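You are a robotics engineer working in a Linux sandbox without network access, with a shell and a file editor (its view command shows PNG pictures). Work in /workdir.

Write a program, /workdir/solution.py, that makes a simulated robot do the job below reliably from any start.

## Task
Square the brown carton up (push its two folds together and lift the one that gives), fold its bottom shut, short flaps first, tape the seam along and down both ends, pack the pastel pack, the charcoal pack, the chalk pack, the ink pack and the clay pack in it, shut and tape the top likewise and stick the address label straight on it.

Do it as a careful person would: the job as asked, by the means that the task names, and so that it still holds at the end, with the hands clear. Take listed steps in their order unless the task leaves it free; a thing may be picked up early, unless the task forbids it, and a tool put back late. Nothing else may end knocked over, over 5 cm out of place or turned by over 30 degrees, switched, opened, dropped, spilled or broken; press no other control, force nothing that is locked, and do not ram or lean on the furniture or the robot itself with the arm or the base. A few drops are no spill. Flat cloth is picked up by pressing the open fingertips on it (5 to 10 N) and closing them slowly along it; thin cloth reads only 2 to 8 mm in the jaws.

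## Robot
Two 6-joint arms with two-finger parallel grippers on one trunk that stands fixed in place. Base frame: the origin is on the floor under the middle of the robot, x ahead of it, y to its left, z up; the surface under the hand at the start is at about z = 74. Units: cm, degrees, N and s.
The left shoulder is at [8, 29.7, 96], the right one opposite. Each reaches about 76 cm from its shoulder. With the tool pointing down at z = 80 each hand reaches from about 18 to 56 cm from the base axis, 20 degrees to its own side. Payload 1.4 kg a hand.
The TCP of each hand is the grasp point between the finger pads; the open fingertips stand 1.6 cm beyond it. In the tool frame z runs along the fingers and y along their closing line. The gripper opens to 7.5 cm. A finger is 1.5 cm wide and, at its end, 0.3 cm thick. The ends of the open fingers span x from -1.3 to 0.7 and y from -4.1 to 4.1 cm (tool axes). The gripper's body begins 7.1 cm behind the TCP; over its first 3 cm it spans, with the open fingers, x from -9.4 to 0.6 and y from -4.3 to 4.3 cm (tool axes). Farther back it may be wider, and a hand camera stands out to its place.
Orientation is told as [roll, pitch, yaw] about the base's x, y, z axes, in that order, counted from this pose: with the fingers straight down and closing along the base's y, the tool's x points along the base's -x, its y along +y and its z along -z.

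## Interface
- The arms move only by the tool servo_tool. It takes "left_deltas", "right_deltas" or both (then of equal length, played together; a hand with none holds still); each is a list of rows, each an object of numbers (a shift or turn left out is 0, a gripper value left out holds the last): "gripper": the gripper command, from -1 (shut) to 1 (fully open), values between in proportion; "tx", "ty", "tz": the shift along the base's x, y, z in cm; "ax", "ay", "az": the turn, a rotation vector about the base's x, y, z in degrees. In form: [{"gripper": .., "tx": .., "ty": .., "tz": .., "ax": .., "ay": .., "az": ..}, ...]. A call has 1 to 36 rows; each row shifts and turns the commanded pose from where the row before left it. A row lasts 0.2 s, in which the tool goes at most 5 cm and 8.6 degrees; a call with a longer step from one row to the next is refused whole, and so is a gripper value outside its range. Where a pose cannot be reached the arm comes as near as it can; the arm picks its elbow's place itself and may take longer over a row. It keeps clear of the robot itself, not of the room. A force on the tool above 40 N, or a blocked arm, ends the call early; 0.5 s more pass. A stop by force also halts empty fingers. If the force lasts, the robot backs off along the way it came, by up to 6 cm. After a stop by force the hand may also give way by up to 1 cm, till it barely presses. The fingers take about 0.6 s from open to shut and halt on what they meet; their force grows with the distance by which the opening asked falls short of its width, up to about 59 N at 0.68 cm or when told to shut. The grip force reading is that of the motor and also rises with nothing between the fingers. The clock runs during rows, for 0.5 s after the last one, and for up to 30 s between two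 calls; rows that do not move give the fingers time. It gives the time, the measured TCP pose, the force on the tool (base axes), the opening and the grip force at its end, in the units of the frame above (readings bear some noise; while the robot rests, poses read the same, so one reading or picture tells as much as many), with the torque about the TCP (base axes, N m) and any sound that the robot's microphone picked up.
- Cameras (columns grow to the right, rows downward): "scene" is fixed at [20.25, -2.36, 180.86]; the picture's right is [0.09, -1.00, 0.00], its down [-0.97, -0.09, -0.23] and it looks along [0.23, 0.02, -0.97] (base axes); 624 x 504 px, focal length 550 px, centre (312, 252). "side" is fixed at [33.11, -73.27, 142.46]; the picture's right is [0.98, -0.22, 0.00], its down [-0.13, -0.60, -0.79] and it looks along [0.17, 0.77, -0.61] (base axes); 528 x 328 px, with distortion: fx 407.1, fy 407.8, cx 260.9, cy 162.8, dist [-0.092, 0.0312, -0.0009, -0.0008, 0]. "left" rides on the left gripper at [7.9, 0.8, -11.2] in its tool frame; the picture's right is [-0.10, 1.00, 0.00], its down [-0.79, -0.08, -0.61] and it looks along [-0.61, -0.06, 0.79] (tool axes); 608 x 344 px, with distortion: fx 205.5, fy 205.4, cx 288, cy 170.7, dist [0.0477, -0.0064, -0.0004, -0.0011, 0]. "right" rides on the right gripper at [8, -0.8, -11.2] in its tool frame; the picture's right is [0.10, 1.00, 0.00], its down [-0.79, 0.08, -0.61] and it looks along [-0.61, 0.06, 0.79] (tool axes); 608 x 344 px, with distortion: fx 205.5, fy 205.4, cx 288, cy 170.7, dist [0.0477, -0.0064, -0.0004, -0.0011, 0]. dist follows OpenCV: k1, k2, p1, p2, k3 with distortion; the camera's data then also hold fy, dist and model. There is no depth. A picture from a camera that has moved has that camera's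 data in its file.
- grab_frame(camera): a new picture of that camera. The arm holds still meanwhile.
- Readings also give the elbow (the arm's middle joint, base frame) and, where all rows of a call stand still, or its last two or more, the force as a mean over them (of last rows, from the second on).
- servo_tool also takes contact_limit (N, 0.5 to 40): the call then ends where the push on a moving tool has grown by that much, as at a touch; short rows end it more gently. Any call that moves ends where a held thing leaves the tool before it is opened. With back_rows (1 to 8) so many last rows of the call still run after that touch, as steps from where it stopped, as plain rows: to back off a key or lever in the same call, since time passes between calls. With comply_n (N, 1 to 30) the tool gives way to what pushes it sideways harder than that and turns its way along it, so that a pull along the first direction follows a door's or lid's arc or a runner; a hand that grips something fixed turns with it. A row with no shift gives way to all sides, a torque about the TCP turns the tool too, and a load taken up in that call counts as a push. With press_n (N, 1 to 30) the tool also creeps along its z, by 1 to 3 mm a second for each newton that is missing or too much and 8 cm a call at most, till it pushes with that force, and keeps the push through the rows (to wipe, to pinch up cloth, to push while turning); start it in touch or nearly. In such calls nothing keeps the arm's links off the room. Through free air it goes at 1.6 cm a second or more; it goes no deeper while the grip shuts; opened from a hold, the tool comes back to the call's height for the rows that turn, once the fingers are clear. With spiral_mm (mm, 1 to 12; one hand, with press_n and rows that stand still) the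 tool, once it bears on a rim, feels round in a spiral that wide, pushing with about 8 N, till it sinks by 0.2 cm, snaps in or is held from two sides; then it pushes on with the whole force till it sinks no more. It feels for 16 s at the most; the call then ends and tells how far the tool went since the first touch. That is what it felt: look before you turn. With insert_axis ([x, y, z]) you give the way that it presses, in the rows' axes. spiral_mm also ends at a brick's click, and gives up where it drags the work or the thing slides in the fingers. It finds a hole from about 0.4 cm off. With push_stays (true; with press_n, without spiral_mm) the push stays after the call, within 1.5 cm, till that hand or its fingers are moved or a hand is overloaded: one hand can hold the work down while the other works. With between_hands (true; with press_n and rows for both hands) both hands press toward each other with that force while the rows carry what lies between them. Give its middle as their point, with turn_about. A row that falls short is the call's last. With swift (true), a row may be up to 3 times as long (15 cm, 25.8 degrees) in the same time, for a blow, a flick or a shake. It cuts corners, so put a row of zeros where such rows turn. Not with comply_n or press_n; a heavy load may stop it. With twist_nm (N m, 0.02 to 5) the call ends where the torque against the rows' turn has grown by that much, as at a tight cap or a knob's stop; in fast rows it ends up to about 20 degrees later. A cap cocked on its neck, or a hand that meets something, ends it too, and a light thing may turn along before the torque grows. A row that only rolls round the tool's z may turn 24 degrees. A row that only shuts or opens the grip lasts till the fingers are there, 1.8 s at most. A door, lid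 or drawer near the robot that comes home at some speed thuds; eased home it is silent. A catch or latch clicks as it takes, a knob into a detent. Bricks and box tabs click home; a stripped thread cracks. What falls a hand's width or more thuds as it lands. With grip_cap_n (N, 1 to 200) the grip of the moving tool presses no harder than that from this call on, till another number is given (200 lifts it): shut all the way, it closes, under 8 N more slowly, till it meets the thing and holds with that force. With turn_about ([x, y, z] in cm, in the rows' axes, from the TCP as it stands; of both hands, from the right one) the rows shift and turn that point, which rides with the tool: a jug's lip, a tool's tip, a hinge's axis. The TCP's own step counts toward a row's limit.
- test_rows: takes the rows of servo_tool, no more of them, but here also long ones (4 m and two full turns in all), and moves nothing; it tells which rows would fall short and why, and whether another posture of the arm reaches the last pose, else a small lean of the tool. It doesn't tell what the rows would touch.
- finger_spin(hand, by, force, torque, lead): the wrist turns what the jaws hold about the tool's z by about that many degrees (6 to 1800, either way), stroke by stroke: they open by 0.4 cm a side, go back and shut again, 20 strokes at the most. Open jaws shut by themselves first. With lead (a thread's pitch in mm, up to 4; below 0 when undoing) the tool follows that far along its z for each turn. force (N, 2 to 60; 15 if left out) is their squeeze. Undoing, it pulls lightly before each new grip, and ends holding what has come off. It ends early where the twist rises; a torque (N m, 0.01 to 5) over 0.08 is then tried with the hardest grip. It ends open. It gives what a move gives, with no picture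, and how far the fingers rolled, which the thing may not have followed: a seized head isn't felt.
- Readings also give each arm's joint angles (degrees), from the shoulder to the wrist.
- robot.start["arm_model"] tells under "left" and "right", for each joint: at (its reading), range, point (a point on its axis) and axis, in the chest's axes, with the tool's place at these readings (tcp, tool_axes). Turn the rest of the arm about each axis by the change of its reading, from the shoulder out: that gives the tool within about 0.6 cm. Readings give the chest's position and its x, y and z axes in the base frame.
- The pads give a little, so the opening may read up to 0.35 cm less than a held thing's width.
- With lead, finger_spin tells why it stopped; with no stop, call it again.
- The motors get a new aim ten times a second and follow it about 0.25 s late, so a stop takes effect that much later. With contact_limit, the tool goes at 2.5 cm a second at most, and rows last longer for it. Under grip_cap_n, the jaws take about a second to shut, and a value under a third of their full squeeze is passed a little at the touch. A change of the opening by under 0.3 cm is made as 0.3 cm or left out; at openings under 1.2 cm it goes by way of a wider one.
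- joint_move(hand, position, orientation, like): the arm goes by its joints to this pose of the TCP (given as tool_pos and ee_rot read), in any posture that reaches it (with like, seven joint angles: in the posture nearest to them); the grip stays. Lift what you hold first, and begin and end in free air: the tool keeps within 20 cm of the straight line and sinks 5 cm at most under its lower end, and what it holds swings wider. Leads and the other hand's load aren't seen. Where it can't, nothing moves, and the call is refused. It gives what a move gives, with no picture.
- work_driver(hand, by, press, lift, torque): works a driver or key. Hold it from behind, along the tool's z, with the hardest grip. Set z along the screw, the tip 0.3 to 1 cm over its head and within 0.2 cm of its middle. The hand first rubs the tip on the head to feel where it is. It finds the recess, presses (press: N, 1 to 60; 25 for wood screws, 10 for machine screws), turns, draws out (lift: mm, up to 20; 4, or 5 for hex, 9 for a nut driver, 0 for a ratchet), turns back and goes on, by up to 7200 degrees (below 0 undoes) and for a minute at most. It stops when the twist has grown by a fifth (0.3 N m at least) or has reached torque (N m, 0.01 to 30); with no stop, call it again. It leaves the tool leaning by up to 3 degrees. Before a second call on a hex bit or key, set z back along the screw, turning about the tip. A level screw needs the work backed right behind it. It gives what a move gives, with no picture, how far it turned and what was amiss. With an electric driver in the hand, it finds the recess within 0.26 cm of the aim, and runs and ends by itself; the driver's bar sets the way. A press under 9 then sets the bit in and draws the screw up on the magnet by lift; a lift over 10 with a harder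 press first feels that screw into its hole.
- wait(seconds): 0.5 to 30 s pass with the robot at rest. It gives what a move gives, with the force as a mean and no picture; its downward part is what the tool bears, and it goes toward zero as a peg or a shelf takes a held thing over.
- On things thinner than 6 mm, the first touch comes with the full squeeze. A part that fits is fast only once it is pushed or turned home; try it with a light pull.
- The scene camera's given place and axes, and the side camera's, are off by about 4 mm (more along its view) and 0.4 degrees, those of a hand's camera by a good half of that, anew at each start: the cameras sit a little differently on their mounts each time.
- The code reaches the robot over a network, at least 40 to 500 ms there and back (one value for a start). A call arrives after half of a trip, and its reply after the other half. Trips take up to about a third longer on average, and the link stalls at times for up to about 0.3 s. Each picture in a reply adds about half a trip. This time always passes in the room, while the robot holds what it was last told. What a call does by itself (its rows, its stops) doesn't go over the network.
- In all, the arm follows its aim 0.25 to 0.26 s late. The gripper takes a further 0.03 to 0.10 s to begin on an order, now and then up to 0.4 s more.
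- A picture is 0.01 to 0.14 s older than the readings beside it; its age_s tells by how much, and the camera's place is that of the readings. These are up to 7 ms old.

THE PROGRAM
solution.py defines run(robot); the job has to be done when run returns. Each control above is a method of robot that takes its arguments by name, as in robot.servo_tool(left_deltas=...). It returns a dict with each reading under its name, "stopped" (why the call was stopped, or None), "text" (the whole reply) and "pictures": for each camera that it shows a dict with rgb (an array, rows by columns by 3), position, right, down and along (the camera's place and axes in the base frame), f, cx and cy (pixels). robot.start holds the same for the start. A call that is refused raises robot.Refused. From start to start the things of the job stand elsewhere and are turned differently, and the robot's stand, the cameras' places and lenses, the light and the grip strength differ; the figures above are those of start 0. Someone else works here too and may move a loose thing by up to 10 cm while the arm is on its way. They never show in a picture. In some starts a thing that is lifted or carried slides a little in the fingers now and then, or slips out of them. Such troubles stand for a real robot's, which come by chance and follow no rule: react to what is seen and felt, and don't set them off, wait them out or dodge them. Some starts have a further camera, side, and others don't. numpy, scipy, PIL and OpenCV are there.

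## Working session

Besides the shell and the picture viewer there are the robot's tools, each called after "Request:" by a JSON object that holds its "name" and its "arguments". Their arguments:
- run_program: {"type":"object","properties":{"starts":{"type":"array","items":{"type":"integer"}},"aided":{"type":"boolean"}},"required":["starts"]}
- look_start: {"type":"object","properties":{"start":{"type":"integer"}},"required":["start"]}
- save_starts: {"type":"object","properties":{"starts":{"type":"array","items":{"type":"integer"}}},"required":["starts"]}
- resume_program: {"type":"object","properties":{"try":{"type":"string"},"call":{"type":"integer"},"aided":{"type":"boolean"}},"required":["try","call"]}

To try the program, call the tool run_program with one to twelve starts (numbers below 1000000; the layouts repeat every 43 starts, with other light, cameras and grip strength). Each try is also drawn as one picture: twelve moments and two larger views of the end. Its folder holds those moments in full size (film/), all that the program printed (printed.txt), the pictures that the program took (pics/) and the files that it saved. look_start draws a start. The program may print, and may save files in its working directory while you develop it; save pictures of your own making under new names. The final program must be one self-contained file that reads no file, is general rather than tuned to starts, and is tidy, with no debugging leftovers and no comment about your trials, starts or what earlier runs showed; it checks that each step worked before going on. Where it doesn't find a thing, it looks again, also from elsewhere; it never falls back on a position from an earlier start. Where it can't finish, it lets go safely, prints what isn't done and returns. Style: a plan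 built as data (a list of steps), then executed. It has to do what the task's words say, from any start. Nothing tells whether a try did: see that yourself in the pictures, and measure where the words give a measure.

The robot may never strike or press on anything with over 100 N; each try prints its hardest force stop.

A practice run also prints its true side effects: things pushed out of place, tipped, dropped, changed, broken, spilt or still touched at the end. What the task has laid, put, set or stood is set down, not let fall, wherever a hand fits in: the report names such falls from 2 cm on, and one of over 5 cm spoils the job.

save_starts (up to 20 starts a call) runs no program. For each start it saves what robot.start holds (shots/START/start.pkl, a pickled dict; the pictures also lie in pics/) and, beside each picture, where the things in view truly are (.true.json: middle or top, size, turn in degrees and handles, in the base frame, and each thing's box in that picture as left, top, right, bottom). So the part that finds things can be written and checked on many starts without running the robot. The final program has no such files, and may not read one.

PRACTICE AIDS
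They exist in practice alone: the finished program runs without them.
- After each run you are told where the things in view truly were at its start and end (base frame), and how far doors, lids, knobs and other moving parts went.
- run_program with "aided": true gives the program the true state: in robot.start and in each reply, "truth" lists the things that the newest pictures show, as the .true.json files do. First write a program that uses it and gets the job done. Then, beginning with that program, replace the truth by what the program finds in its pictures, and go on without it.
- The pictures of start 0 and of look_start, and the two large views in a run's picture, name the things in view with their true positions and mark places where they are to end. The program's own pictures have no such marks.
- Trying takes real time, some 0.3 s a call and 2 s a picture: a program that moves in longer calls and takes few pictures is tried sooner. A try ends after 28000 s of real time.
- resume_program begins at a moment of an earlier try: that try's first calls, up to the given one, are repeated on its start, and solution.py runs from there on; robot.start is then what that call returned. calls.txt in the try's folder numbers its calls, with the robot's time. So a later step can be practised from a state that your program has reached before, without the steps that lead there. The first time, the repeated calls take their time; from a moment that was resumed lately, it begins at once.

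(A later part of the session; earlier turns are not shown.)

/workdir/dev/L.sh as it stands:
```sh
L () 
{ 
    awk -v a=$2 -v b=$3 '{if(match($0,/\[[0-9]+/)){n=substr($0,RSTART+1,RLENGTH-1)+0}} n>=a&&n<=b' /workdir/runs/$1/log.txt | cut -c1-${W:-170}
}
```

View /workdir/v/m.png

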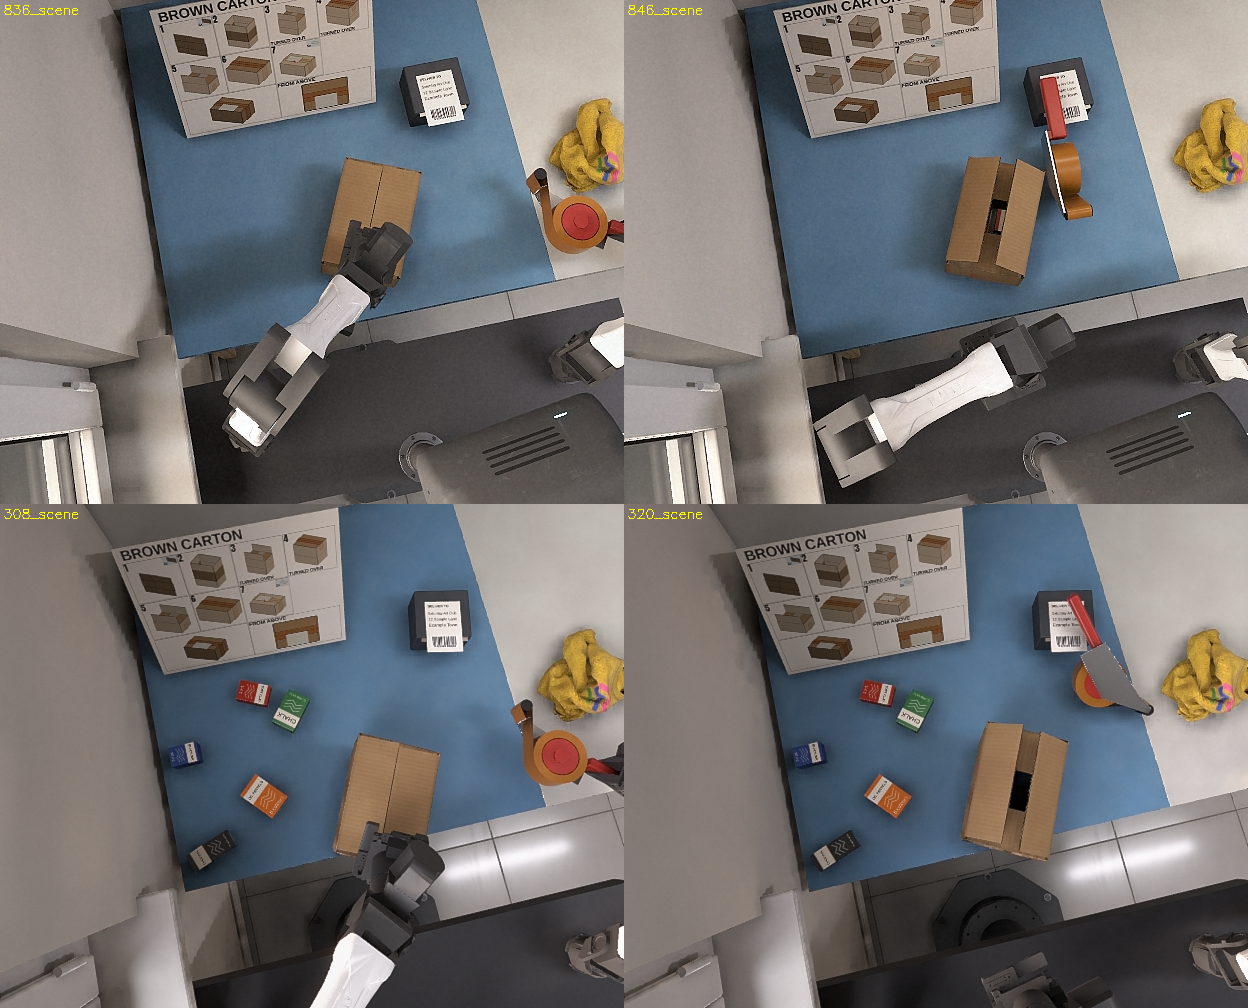

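```bash
cd /workdir; . dev/L.sh; L 139_start46 900 918 | cut -c1-200; echo; L 139_start77 560 590 | cut -c1-260; echo;  L 139_start50 500 575 | cut -c1-200; L 139_start59 940 950 | cut -c1-200
```

```text
[901 t1195] seek carton [ 45.6  -1.8 153.5  89.3] err [-0.1 -0.3 -0.5] shear 90 bt91 ft91 lt96 rt96
[901 t1195] steer 42 True 10 [ 45.4  -1.9 148.2] [ 45.1  -2.4 133. ] [ 45.6  -1.8 153.5] 
[903 t1198] seek carton [ 45.7  -1.9 153.8  90. ] err [-0.  -0.3 -0.2] shear 90 bt91 ft91 lt95 rt96
[905 t1210] STRAYED at end left [ 3.1 -0.8  3.1] [-4.3 -6.7  2.1] 
TROUBLE [905] Failed check_tape:308 > steer:284 > take:239 > travel:360
Could not check the top's tape: the move was stopped: the left hand is held up
[908 t1214] rejoin left [ 0.1  0.4 -0.9] [-0.2  0.6  0.1] 
[910 t1218] rejoin right [-0.4 -0.1 -1.4] [-0.7  0.6 -0.8] 
===== 25 check the top's tape
[913 t1222] seek carton [ 45.7  -1.9 153.7  90. ] err [-0.1 -0.3 -0.3] shear 90 bt91 ft91 rt95
[916 t1231] seek carton [ 45.7  -1.9 153.7  90. ] err [-0.  -0.3 -0.3] shear 90 bt91 ft91 lt95 rt95

[563 t781] seek carton [39.7  1.  85.3 89.3] err [-0.4  0.1 -0.7] shear 91 fb90 rb90
[566 t781] berth ink [0.4 3.9] | s 0.5 b 3.9 z [77.1, 81.1] yaw 0 tilt 0
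CHECKPOINT 18 call 566 t 781.5
===== 19 pack the clay pack
[567 t781] seek carton [39.7  1.  85.3 89.4] err [-0.4  0.1 -0.7] shear 91 fb90 rb90
[568 t781] seek clay [ 53.3  36.7 134.1] err [-0.3  0.1 -0.9]
[570 t788] seek near clay [ 53.3  36.9 134.6] err [-0.3  0.3 -0.4]
[570 t788] grasp [180, 0, 0] 
   !! [573] stopped in row 2 (left hand): the force on the tool passed its limit at 40 N (the readings are from after the 
[573]  l t793.1 p[53.  37.1 75.7] e[-0.6 -0.4 -0.2] r[-0.  0. -0.] m6 F[-3.9  0.1  0.3] w7.06
[573]  r t793.1 p[ 11.2 -47.   98.9] e[ 0.2 -0.  -0.1] r[ 0.  0. -0.] m9 F[-0.3 -0.1 -0.2] w0.0
TROUBLE [573] Failed pack:262 > seize:149 > settle:295 > shift:284 > line:281 > follow:278 > play:238
Could not pack the clay pack: the move was stopped: stopped in row 2 (left hand): the force on the tool passed its limit at 40 N (the readings are from after the stop); t
[576 t797] rejoin left [ 0.  -0.  -1.7] [ 0.   0.7 -0. ] 
===== 19 pack the clay pack
[579 t802] seek carton [39.7  1.  85.3 89.4] 
[580 t802] seek clay [ 53.3  36.7 134.3] err [-0.3  0.1 -0.7]
[582 t808] seek near clay [ 53.4  36.8 134.4] err [-0.2  0.2 -0.6]
[582 t808] grasp [180, 5, 0] 

[500 t787] stowed charcoal 1.6 [ 0.  -0.4  6.1] | s -0.5 b -2.2 z [75.8, 78.9] yaw 0 tilt 7
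[505 t793] entry charcoal [ 0.2  0.2 -0. ] | s 1.5 b 0.5 z [83.6, 87.2] yaw -3 tilt 8
[508 t797] lowered charcoal [ 0.8 -0.2  1.9] [-4.9  3.8  1.1] | s 0.6 b -0.4 z [77.2, 79.9] yaw -4 tilt 8
[512 t800] stowed charcoal 2.8 [-1.8  1.2 12.6] | s 0.6 b -0.4 z [77.1, 79.8] yaw -4 tilt 6
[517 t806] entry charcoal [-0.1 -0.4  0. ] | s 1.6 b -2.3 z [83.1, 86.3] yaw -4 tilt 6
[520 t810] lowered charcoal [ 0.8 -0.5  1.5] [-0.3  0.3  1.2] | s 0.3 b -3.4 z [77.0, 79.8] yaw -3 tilt 9
[524 t813] stowed charcoal 0.9 [1.4 0.2 2.2] | s -1.0 b -2.4 z [75.2, 78.3] yaw -4 tilt 6
[529 t824] seek carton [41.1  0.3 92.8 89.8] err [-0.   0.3  0.8] shear 89 fb90 rb90
[532 t824] berth charcoal [-1.  -2.6] | s -1.1 b -2.4 z [74.7, 76.9] yaw -2 tilt 0
CHECKPOINT 16 call 532 t 824.0
===== 17 pack the chalk pack
[533 t824] seek carton [41.1  0.3 93.  89.9] err [-0.   0.3  1. ] shear 89 fb90 rb90
[534 t824] seek chalk [62.1 28.9 84. ] err [-0.2  0.2  0. ]
[536 t834] seek near chalk [59.9 28.  82.9] err [-2.4 -0.7 -1.1]
[538 t838] seek near chalk [59.3 27.9 83.2] err [-3.  -0.8 -0.8]
[538 t838] grasp [180, 0, 10] 
[547 t849] seized chalk 5.5 0.2 | s 28.0 b 22.0 z [74.0, 76.8] yaw -8 tilt 0
   route left [548] clearance [2.5 3.9 3.7 3.5 3.5 3.6 3.6 3.6 3.3 1.9 0.9]
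[550 t858] seek carton [41.1  0.3 92.6 89.3] err [0.  0.4 0.6] shear 89 fb90
[555 t864] entry chalk [-1.1  0.9 -0. ] | s -0.4 b -0.2 z [83.1, 87.0] yaw 89 tilt 9
[558 t867] lowered chalk [2.8 0.  4.8] [ 0.5 -1.7 15.9] | s -0.2 b -0.2 z [81.2, 86.2] yaw 87 tilt 14
   !! [559] stopped in row 3 (left hand): the arm was blocked; the commanded pose is now the measured one
[559]  l t869.5 p[37.1 -0.5 81.1] e[ 1.7 -1.6  0.2] r[ -3. -11.   1.] m20 F[-1.   0.3  2. ] w5.23
[559]  r t869.5 p[ 11.3 -46.9  99.2] e[0.3 0.1 0.2] r[ 0. -0.  0.] m9 F[ 0.7  0.9 -0.3] w0.0
TROUBLE [559] Failed pack:262 > stow:235 > lower_pack:207 > settle:295 > shift:284 > line:281 > follow:278 > play:238
Could not pack the chalk pack: the move was stopped: stopped in row 3 (left hand): the arm was blocked; the commanded pose is now the measured one
   !! [562] ['left hand out of reach, approached as far as the arm can: row 16 (row 16: joint 4 at its end (1 is at the shoulder); short by 1.7 cm and 5.0 degrees)']
[563 t879] rejoin left [1.  0.1 3.1] [-4.4 -1.9  4.6] 
===== 17 pack the chalk pack
[569 t890] seek carton [40.9  0.3 92.8 90. ] 
[570 t890] seek chalk [61.7 28.8 83.1] err [-0.2  0.3 -1.9]
[572 t898] seek near chalk [59.6 27.5 83.9] err [-2.3 -1.  -1.1]
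[574 t902] seek near chalk [59.5 27.8 85.6] err [-2.4 -0.7  0.6]
[574 t902] grasp [180, 0, 10] 
[941 t1478] seek label [ 74.6 -21.1  -0.4] err [ 0.1 -0.1 -0.4]
   !! [946] stopped in row 1 (right hand): the force on the tool passed its limit at 46 N (the readings are from after the
[946]  l t1485.8 p[45.5 16.5 86.4] e[ 0.  -0.3 -0.4] r[1. 1. 0.] m15 F[ 0.  -0.2  1. ] w0.0
[946]  r t1485.8 p[ 69.7 -21.1  83.2] e[0.3 0.4 2.3] r[ 0. -3.  1.] m26 F[0.  0.5 0.7] w0.02
[949 t1490] label taken 0 0.0 | s -16.6 b 25.5 z [82.5, 89.7] yaw -80 tilt 42
CHECKPOINT 26 call 949 t 1490.6
===== 27 lay the label on
[950 t1490] seek carton [42.6 -0.1 80.2 91.7] err [0.  0.1 1.2] shear 88 bb90 bt91 fb90 ft90 lt96 rb90 rt99
[950 t1490] rejoin right [ 0.2 -0.1 -1. ] [-0.1  0.4  0.3] 
```

```bash
cd /workdir; for d in runs/139_start*; do echo "$d: $(grep -E 'errors' $d/log.txt | cut -d']' -f2- | tr -s ' ' | tr '\n' '|')"; echo "     near: $(grep 'seek near' $d/log.txt | grep -o 'err .*' | tr -s ' ' | sed 's/err //' | tr '\n' ' ' | cut -c1-260)"; echo "     hand: $(grep 'carton from the hand' $d/log.txt | sed 's/.*hand \[//; s/,.*//' | tr -s ' '| tr '\n' ' ')"; done; grep -E "entry|lowered|stowed|berth|seized" runs/139_start50/log.txt | cut -c1-130
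```

```text
runs/139_start108:  errors [ 0.1 -0.1 0.5 5.3 -0.2 4.1 1.7 1.4 -0.2] 77.2 | errors [ 0.5 0.3 0.2 1.2 2.5 -1.8 0.7 1.7 -0.2] 86.5 |
     near: [-0. 0.6 -0.6] [1. 0.7 0.6] [-0.5 1.3 -0.8] [-0.4 0.4 0. ] [-0.1 1.3 0. ] [-0.2 1.4 57.8] [-0.5 1.7 1.4] [-0.1 2. 0.3] [ 0.2 1. -0.5] [0.3 1.3 0.3] [0.2 1.2 0.4] [ 0.3 1.1 -0.1] [-0. 1.3 0.5] [ 0. 1.4 -0.6] [-0.3 0.6 -0.2] [-0.2 0.7 -0. ] 
     hand: [-0.8 0. ] [-1.5 -0.1] [-0.9 -0.2] 
runs/139_start109:  errors [-0.1 -0.5 0.3 0.1 1.2 -1.9 -0.3 0.3 -0.1] 81.1 | errors [-0.5 0.6 -0. 2.8 -1. 5.3 1. 0.2 0.1] 84.5 |
     near: [0.4 1.2 1.6] [-0.4 0.9 0.2] [-0.3 1.2 0.1] [0.1 0.9 0.3] [-0.2 0.9 0.2] [-0.2 1. -0.9] [-0.2 1.3 0.9] [-0.2 1.3 -0.1] 
     hand: [-0.3 -0.4] [0.6 0. ] [-0.4 -0.6] 
runs/139_start110:  errors [ 0.5 -0.5 0.6 0.3 0.5 1.5 0.4 1.4 -0.2] 90.3 | errors [-0.6 0.4 -0. -0.5 0.3 -1.6 -0.4 1.4 0.3] 88.0 |
     near: [-0.1 1.5 0.1] [ 0. 1.2 -0.2] [ 0.2 1.1 -0.4] [ 0.3 1.3 -0.6] [ 0.4 1. -0.9] [ 0.3 1.1 -1.4] [ 0.4 1. -0.2] 
     hand: [-0.3 0. ] [1.5 0.2] [-0.2 0. ] 
runs/139_start113:  errors [-0.3 0.1 0. 1.3 -1.2 -2.5 -0. -0. 0.3] 86.0 | errors [-0.1 -0.2 0.1 -2.9 0.6 1.4 -1.4 -0.5 -0.3] 84.3 |
     near: [-0.7 -1. -0.5] [-0.5 -0.6 0.4] [-0. -0.1 -0.5] [-0.5 -0.6 0.1] [-0.3 -0.2 0.4] [-0.3 -0. -0.6] [ 0.3 -0.6 -0.4] [ 0.3 -0.6 -0.5] [-0.2 -0.2 -0.4] [-0.1 -0. -0.8] [-0.1 -0.4 -0.9] [-0.3 -0.1 -1.2] [-0.8 0.5 0.1] 
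     hand: [-0.5 -0.3] [-1. -0.3] [ 0. -0.5] 
runs/139_start45:  errors [ 0.8 -0. 0.7 -0.2 2.8 -4.4 0.2 -0.3 0.1] 89.8 | errors [-0.4 0.5 1.1 3.9 0.2 2.6 2.3 0.2 -0.4] 89.0 |
     near: [-0.3 0.2 0.5] [-0.6 0.4 -0.1] [-0.7 0.3 0.8] [ 0. 0.2 -1.2] [-0.2 0.1 -0.4] [-0.2 0.1 0.3] [-0.2 0.2 -0.1] [-0. 0.4 0.3] 
     hand: [-0.5 0.1] [0.6 0.2] [-0.4 -0.3] 
runs/139_start46:  errors [-0.2 -0.4 0.7 2.8 -0.2 -2.9 1.1 -0.8 -0.4] 82.2 | errors [-0.5 0. 0.2 0.7 -0.9 0.6 -0.1 -0.6 -0.2] 77.7 |
     near: [-0.9 0. -0.7] [-0.5 0.1 -0.9] [-0.8 0.1 -0.5] [ 0.1 -0.3 0.4] [-0. -0.3 0.6] 
     hand: [-0.2 -0. ] [1.1 0.3] [-0.3 -0. ] 
runs/139_start50:  errors [-0.1 -0.4 0.2 -8. -0. 4. -3.7 0.9 0.1] 82.8 | errors [-0.2 0. 0.3 -0.8 -0.8 -0.8 -0.6 0.1 0.1] 88.8 |
     near: [-0.2 0.3 -0.3] [-1.7 -0.1 -0.2] [-1.5 -0.3 -0.9] [-2.4 -0.7 -1.1] [-3. -0.8 -0.8] [-2.3 -1. -1.1] [-2.4 -0.7 0.6] [-0.6 0.5 0.2] [-1.6 -1.2 -1.6] [-2. -1.4 -3. ] [-1.3 -0.8 -1.5] [-1.2 0.2 -0.5] [-0.8 0.2 -0.4] [-2.6 -0.1 -0.3] [-2.5 -0.3 -0.9] 
     hand: [-0.5 -1.8] [ 0.3 -0.4] [ 1.7 -4.9] 
runs/139_start59:  errors [ 0.2 0.4 0.4 0.9 0.9 -1.3 1.1 -0. 0.1] 80.8 | errors [-0.5 0.1 0.2 1.3 -0.6 -3. 1. 0.2 0. ] 84.0 |
     near: [0. 0.3 0.7] [ 0.1 -0.1 -0.9] [0. 0.3 0.6] [ 0.6 0.4 -0.8] [ 0.5 0.3 -0.2] [ 0.6 -0.4 -0.5] [ 0.4 0.8 -0.4] [0.5 0.3 1.3] [0.3 0.5 2.2] [0.4 0.4 0.1] 
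     hand: [0.2 0.7] [-0.9 0.4] [0.8 0.3] 
runs/139_start73:  errors [-0.1 0.2 0.2 0.6 -0.2 -0.7 -0.4 0.6 0.4] 84.7 | errors [-0.3 -0. 0.3 -3. -1.5 -4.9 -1.6 0.3 -0.1] 86.8 |
     near: [-1. 0.1 -1.1] [-1. 0.4 -0.3] [-0.4 0.1 -0.5] [-0.3 0.5 0.8] [ 0.1 0. -0.3] [ 0.1 0.2 -0.2] [-1.1 0.1 -1.1] [-0.6 0.5 0.3] [-0.9 0.7 1.2] [-0.6 0.6 -0.9] [-0.6 0.9 0.4] [-0.7 0.6 0. ] 
     hand: [-0.2 -0.4] [-1. -0.4] [ 0.8 -2. ] 
runs/139_start77:  errors [-0. -0.1 0.3 1.5 0.8 1.3 0.3 -0.1 -0.1] 80.7 | errors [-0.5 0.5 0.2 1.2 -0.2 0.5 0.3 0.2 -0.1] 81.0 |
     near: [-0.3 -0. 0.8] [-0.4 0.3 -0.1] [-0.3 0.1 -0.5] [-0.7 0.6 0.8] [-0.6 0.3 -0.6] [-1.1 0.5 -0.5] [-0.8 0.3 -1.7] [-0.6 0.3 -0.7] [-0.3 0.3 -0.4] [-0.2 0.2 -0.6] 
     hand: [-0.5 0.1] [-0.5 0.5] [-0.6 -0. ] 
runs/139_start81:  errors [-0.5 -0.4 0.6 -1.1 -0.6 0.9 -0.3 -0. -0.2] 86.7 | errors [ 0.2 0.3 -0.3 -1.8 0.9 -1.1 -0.8 -0.2 0.3] 83.3 |
     near: [-0.1 -0.1 1.3] [-0.2 0.3 -0.2] [-0. -0.3 -0.5] [-0.2 0.4 -1. ] [-0.1 -0. -0.2] 
     hand: [-0.3 0.1] [0.8 0.5] [-1.2 -0.3] 
runs/139_start82:  errors [ 0.8 -0.6 0.3 2. 1.7 0.5 0.5 0.1 -0.3] 78.2 | errors [-0.1 -0.3 0. -2.6 2.1 2. -1.3 0.5 -0.2] 82.1 |
     near: [-0.2 -1.1 -0.5] [ 0.3 -1.1 -0.8] [ 0.6 -0.9 -0.6] [-0.1 0. -0.4] [ 0.1 0.6 -0.9] [ 0.2 -0.6 -1.1] [ 0.2 -0.3 -0.9] [-0.4 -0.2 -1.3] [ 0.4 0.3 -0.9] [ 0.4 0.1 -1.1] [-0.1 0.3 -0.6] [ 0.6 -0.5 -1.2] [ 0.7 -0.1 -0.5] [ 0.1 0.1 -0.9] 
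     hand: [-0.4 -0.5] [-0.6 -0.2] [-0.4 -0.6] 
[428 t674] seized pastel 5.6 0.1 | s 23.7 b -9.1 z [74.0, 76.4] yaw 75 tilt 0
[437 t689] entry pastel [-0.4 -0.3 -0. ] | s 2.3 b 1.2 z [82.8, 86.3] yaw 2 tilt 10
[440 t692] lowered pastel [-0.4 -0.6  1.5] [-0.2 -1.2  0.5] | s 0.1 b 3.4 z [76.1, 79.6] yaw -1 tilt 10
[444 t696] stowed pastel 1.4 [-4.2  1.3  6.7] | s 0.4 b 3.4 z [74.8, 78.3] yaw 0 tilt 10
[452 t706] berth pastel None | s 0.5 b 2.8 z [75.0, 77.4] yaw 0 tilt 0
[472 t753] seized charcoal 3.9 -0.3 | s 24.7 b 5.7 z [74.0, 76.2] yaw 8 tilt 0
[481 t767] entry charcoal [ 0.2  0.1 -0. ] | s 2.2 b -0.7 z [83.6, 87.1] yaw 0 tilt 7
[484 t771] lowered charcoal [ 0.8 -0.   2.2] [-1.  -0.1  1.8] | s 1.6 b -1.6 z [77.5, 80.3] yaw 1 tilt 9
[488 t774] stowed charcoal 2.7 [ 1.3 -2.  15.8] | s 1.3 b -1.3 z [77.1, 79.8] yaw 0 tilt 6
[493 t780] entry charcoal [ 0.  -0.5  0. ] | s 1.4 b -1.2 z [83.0, 86.4] yaw -1 tilt 7
[496 t784] lowered charcoal [ 0.7 -0.7  1.6] [0.3 0.1 0.7] | s 0.1 b -2.3 z [77.0, 79.9] yaw -2 tilt 9
[500 t787] stowed charcoal 1.6 [ 0.  -0.4  6.1] | s -0.5 b -2.2 z [75.8, 78.9] yaw 0 tilt 7
[505 t793] entry charcoal [ 0.2  0.2 -0. ] | s 1.5 b 0.5 z [83.6, 87.2] yaw -3 tilt 8
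[508 t797] lowered charcoal [ 0.8 -0.2  1.9] [-4.9  3.8  1.1] | s 0.6 b -0.4 z [77.2, 79.9] yaw -4 tilt 8
[512 t800] stowed charcoal 2.8 [-1.8  1.2 12.6] | s 0.6 b -0.4 z [77.1, 79.8] yaw -4 tilt 6
[517 t806] entry charcoal [-0.1 -0.4  0. ] | s 1.6 b -2.3 z [83.1, 86.3] yaw -4 tilt 6
[520 t810] lowered charcoal [ 0.8 -0.5  1.5] [-0.3  0.3  1.2] | s 0.3 b -3.4 z [77.0, 79.8] yaw -3 tilt 9
[524 t813] stowed charcoal 0.9 [1.4 0.2 2.2] | s -1.0 b -2.4 z [75.2, 78.3] yaw -4 tilt 6
[532 t824] berth charcoal [-1.  -2.6] | s -1.1 b -2.4 z [74.7, 76.9] yaw -2 tilt 0
[547 t849] seized chalk 5.5 0.2 | s 28.0 b 22.0 z [74.0, 76.8] yaw -8 tilt 0
[555 t864] entry chalk [-1.1  0.9 -0. ] | s -0.4 b -0.2 z [83.1, 87.0] yaw 89 tilt 9
[558 t867] lowered chalk [2.8 0.  4.8] [ 0.5 -1.7 15.9] | s -0.2 b -0.2 z [81.2, 86.2] yaw 87 tilt 14
[583 t913] seized chalk 5.4 -0.0 | s 27.6 b 22.2 z [74.0, 77.1] yaw -7 tilt 3
[591 t928] entry chalk [-0.7  0.5 -0. ] | s -0.2 b -0.7 z [84.1, 87.8] yaw -90 tilt 6
[594 t931] lowered chalk [ 3.1 -0.   4.9] [ 0.1  0.3 15.8] | s -0.1 b 0.0 z [82.3, 87.1] yaw 89 tilt 13
[598 t934] stowed chalk 0.7 [ 2.4  0.3 19.8] | s -1.2 b -3.2 z [77.2, 81.7] yaw 89 tilt 10
[606 t944] berth chalk [-1.2 -3.4] | s -1.1 b -3.4 z [76.9, 79.9] yaw 89 tilt 2
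[616 t961] seized ink 4.2 0.1 | s 35.5 b 2.9 z [74.0, 78.0] yaw -34 tilt 0
[624 t976] entry ink [ 0.1 -0.2 -0. ] | s 2.1 b 3.1 z [81.1, 86.2] yaw -1 tilt 12
[627 t979] lowered ink [-0.4 -0.3  0.4] [-3.6  4.1 -0.9] | s 0.3 b 4.0 z [77.1, 82.2] yaw -1 tilt 12
[631 t982] stowed ink 1.4 [-6.7  4.6  3.2] | s 0.4 b 4.2 z [77.1, 81.7] yaw -1 tilt 9
[639 t992] berth ink [0.3 3.8] | s 0.5 b 4.0 z [77.1, 81.1] yaw 1 tilt 0
[677 t1051] seized clay 4.5 -0.6 | s 20.3 b 11.5 z [74.0, 76.4] yaw -46 tilt 0
[685 t1063] entry clay [-0.  -0.1 -0. ] | s -0.1 b -0.7 z [83.3, 87.4] yaw -87 tilt 14
[688 t1065] lowered clay [ 1.9 -0.4  3.2] [-4.2  4.3  5.9] | s -0.4 b 0.2 z [82.9, 87.1] yaw -86 tilt 16
[692 t1069] stowed clay -0.3 [ 4.   0.3 11.9] | s -0.3 b -2.0 z [79.7, 83.3] yaw -87 tilt 9
[700 t1079] berth clay [-0.3 -2.2] | s -0.3 b -2.0 z [79.7, 82.3] yaw -86 tilt 2
```

```bash
cd /workdir; cp -r parts parts_139; wc -l parts/*
```

```text
    98 parts/p0_head.py
   362 parts/p1_motion.py
   148 parts/p2_sight.py
   183 parts/p3_things.py
   225 parts/p4_job.py
   307 parts/p5_square.py
   312 parts/p6_flaps.py
   317 parts/p7_tape.py
   265 parts/p8_packs.py
   205 parts/p9_plan.py
  2422 total
```

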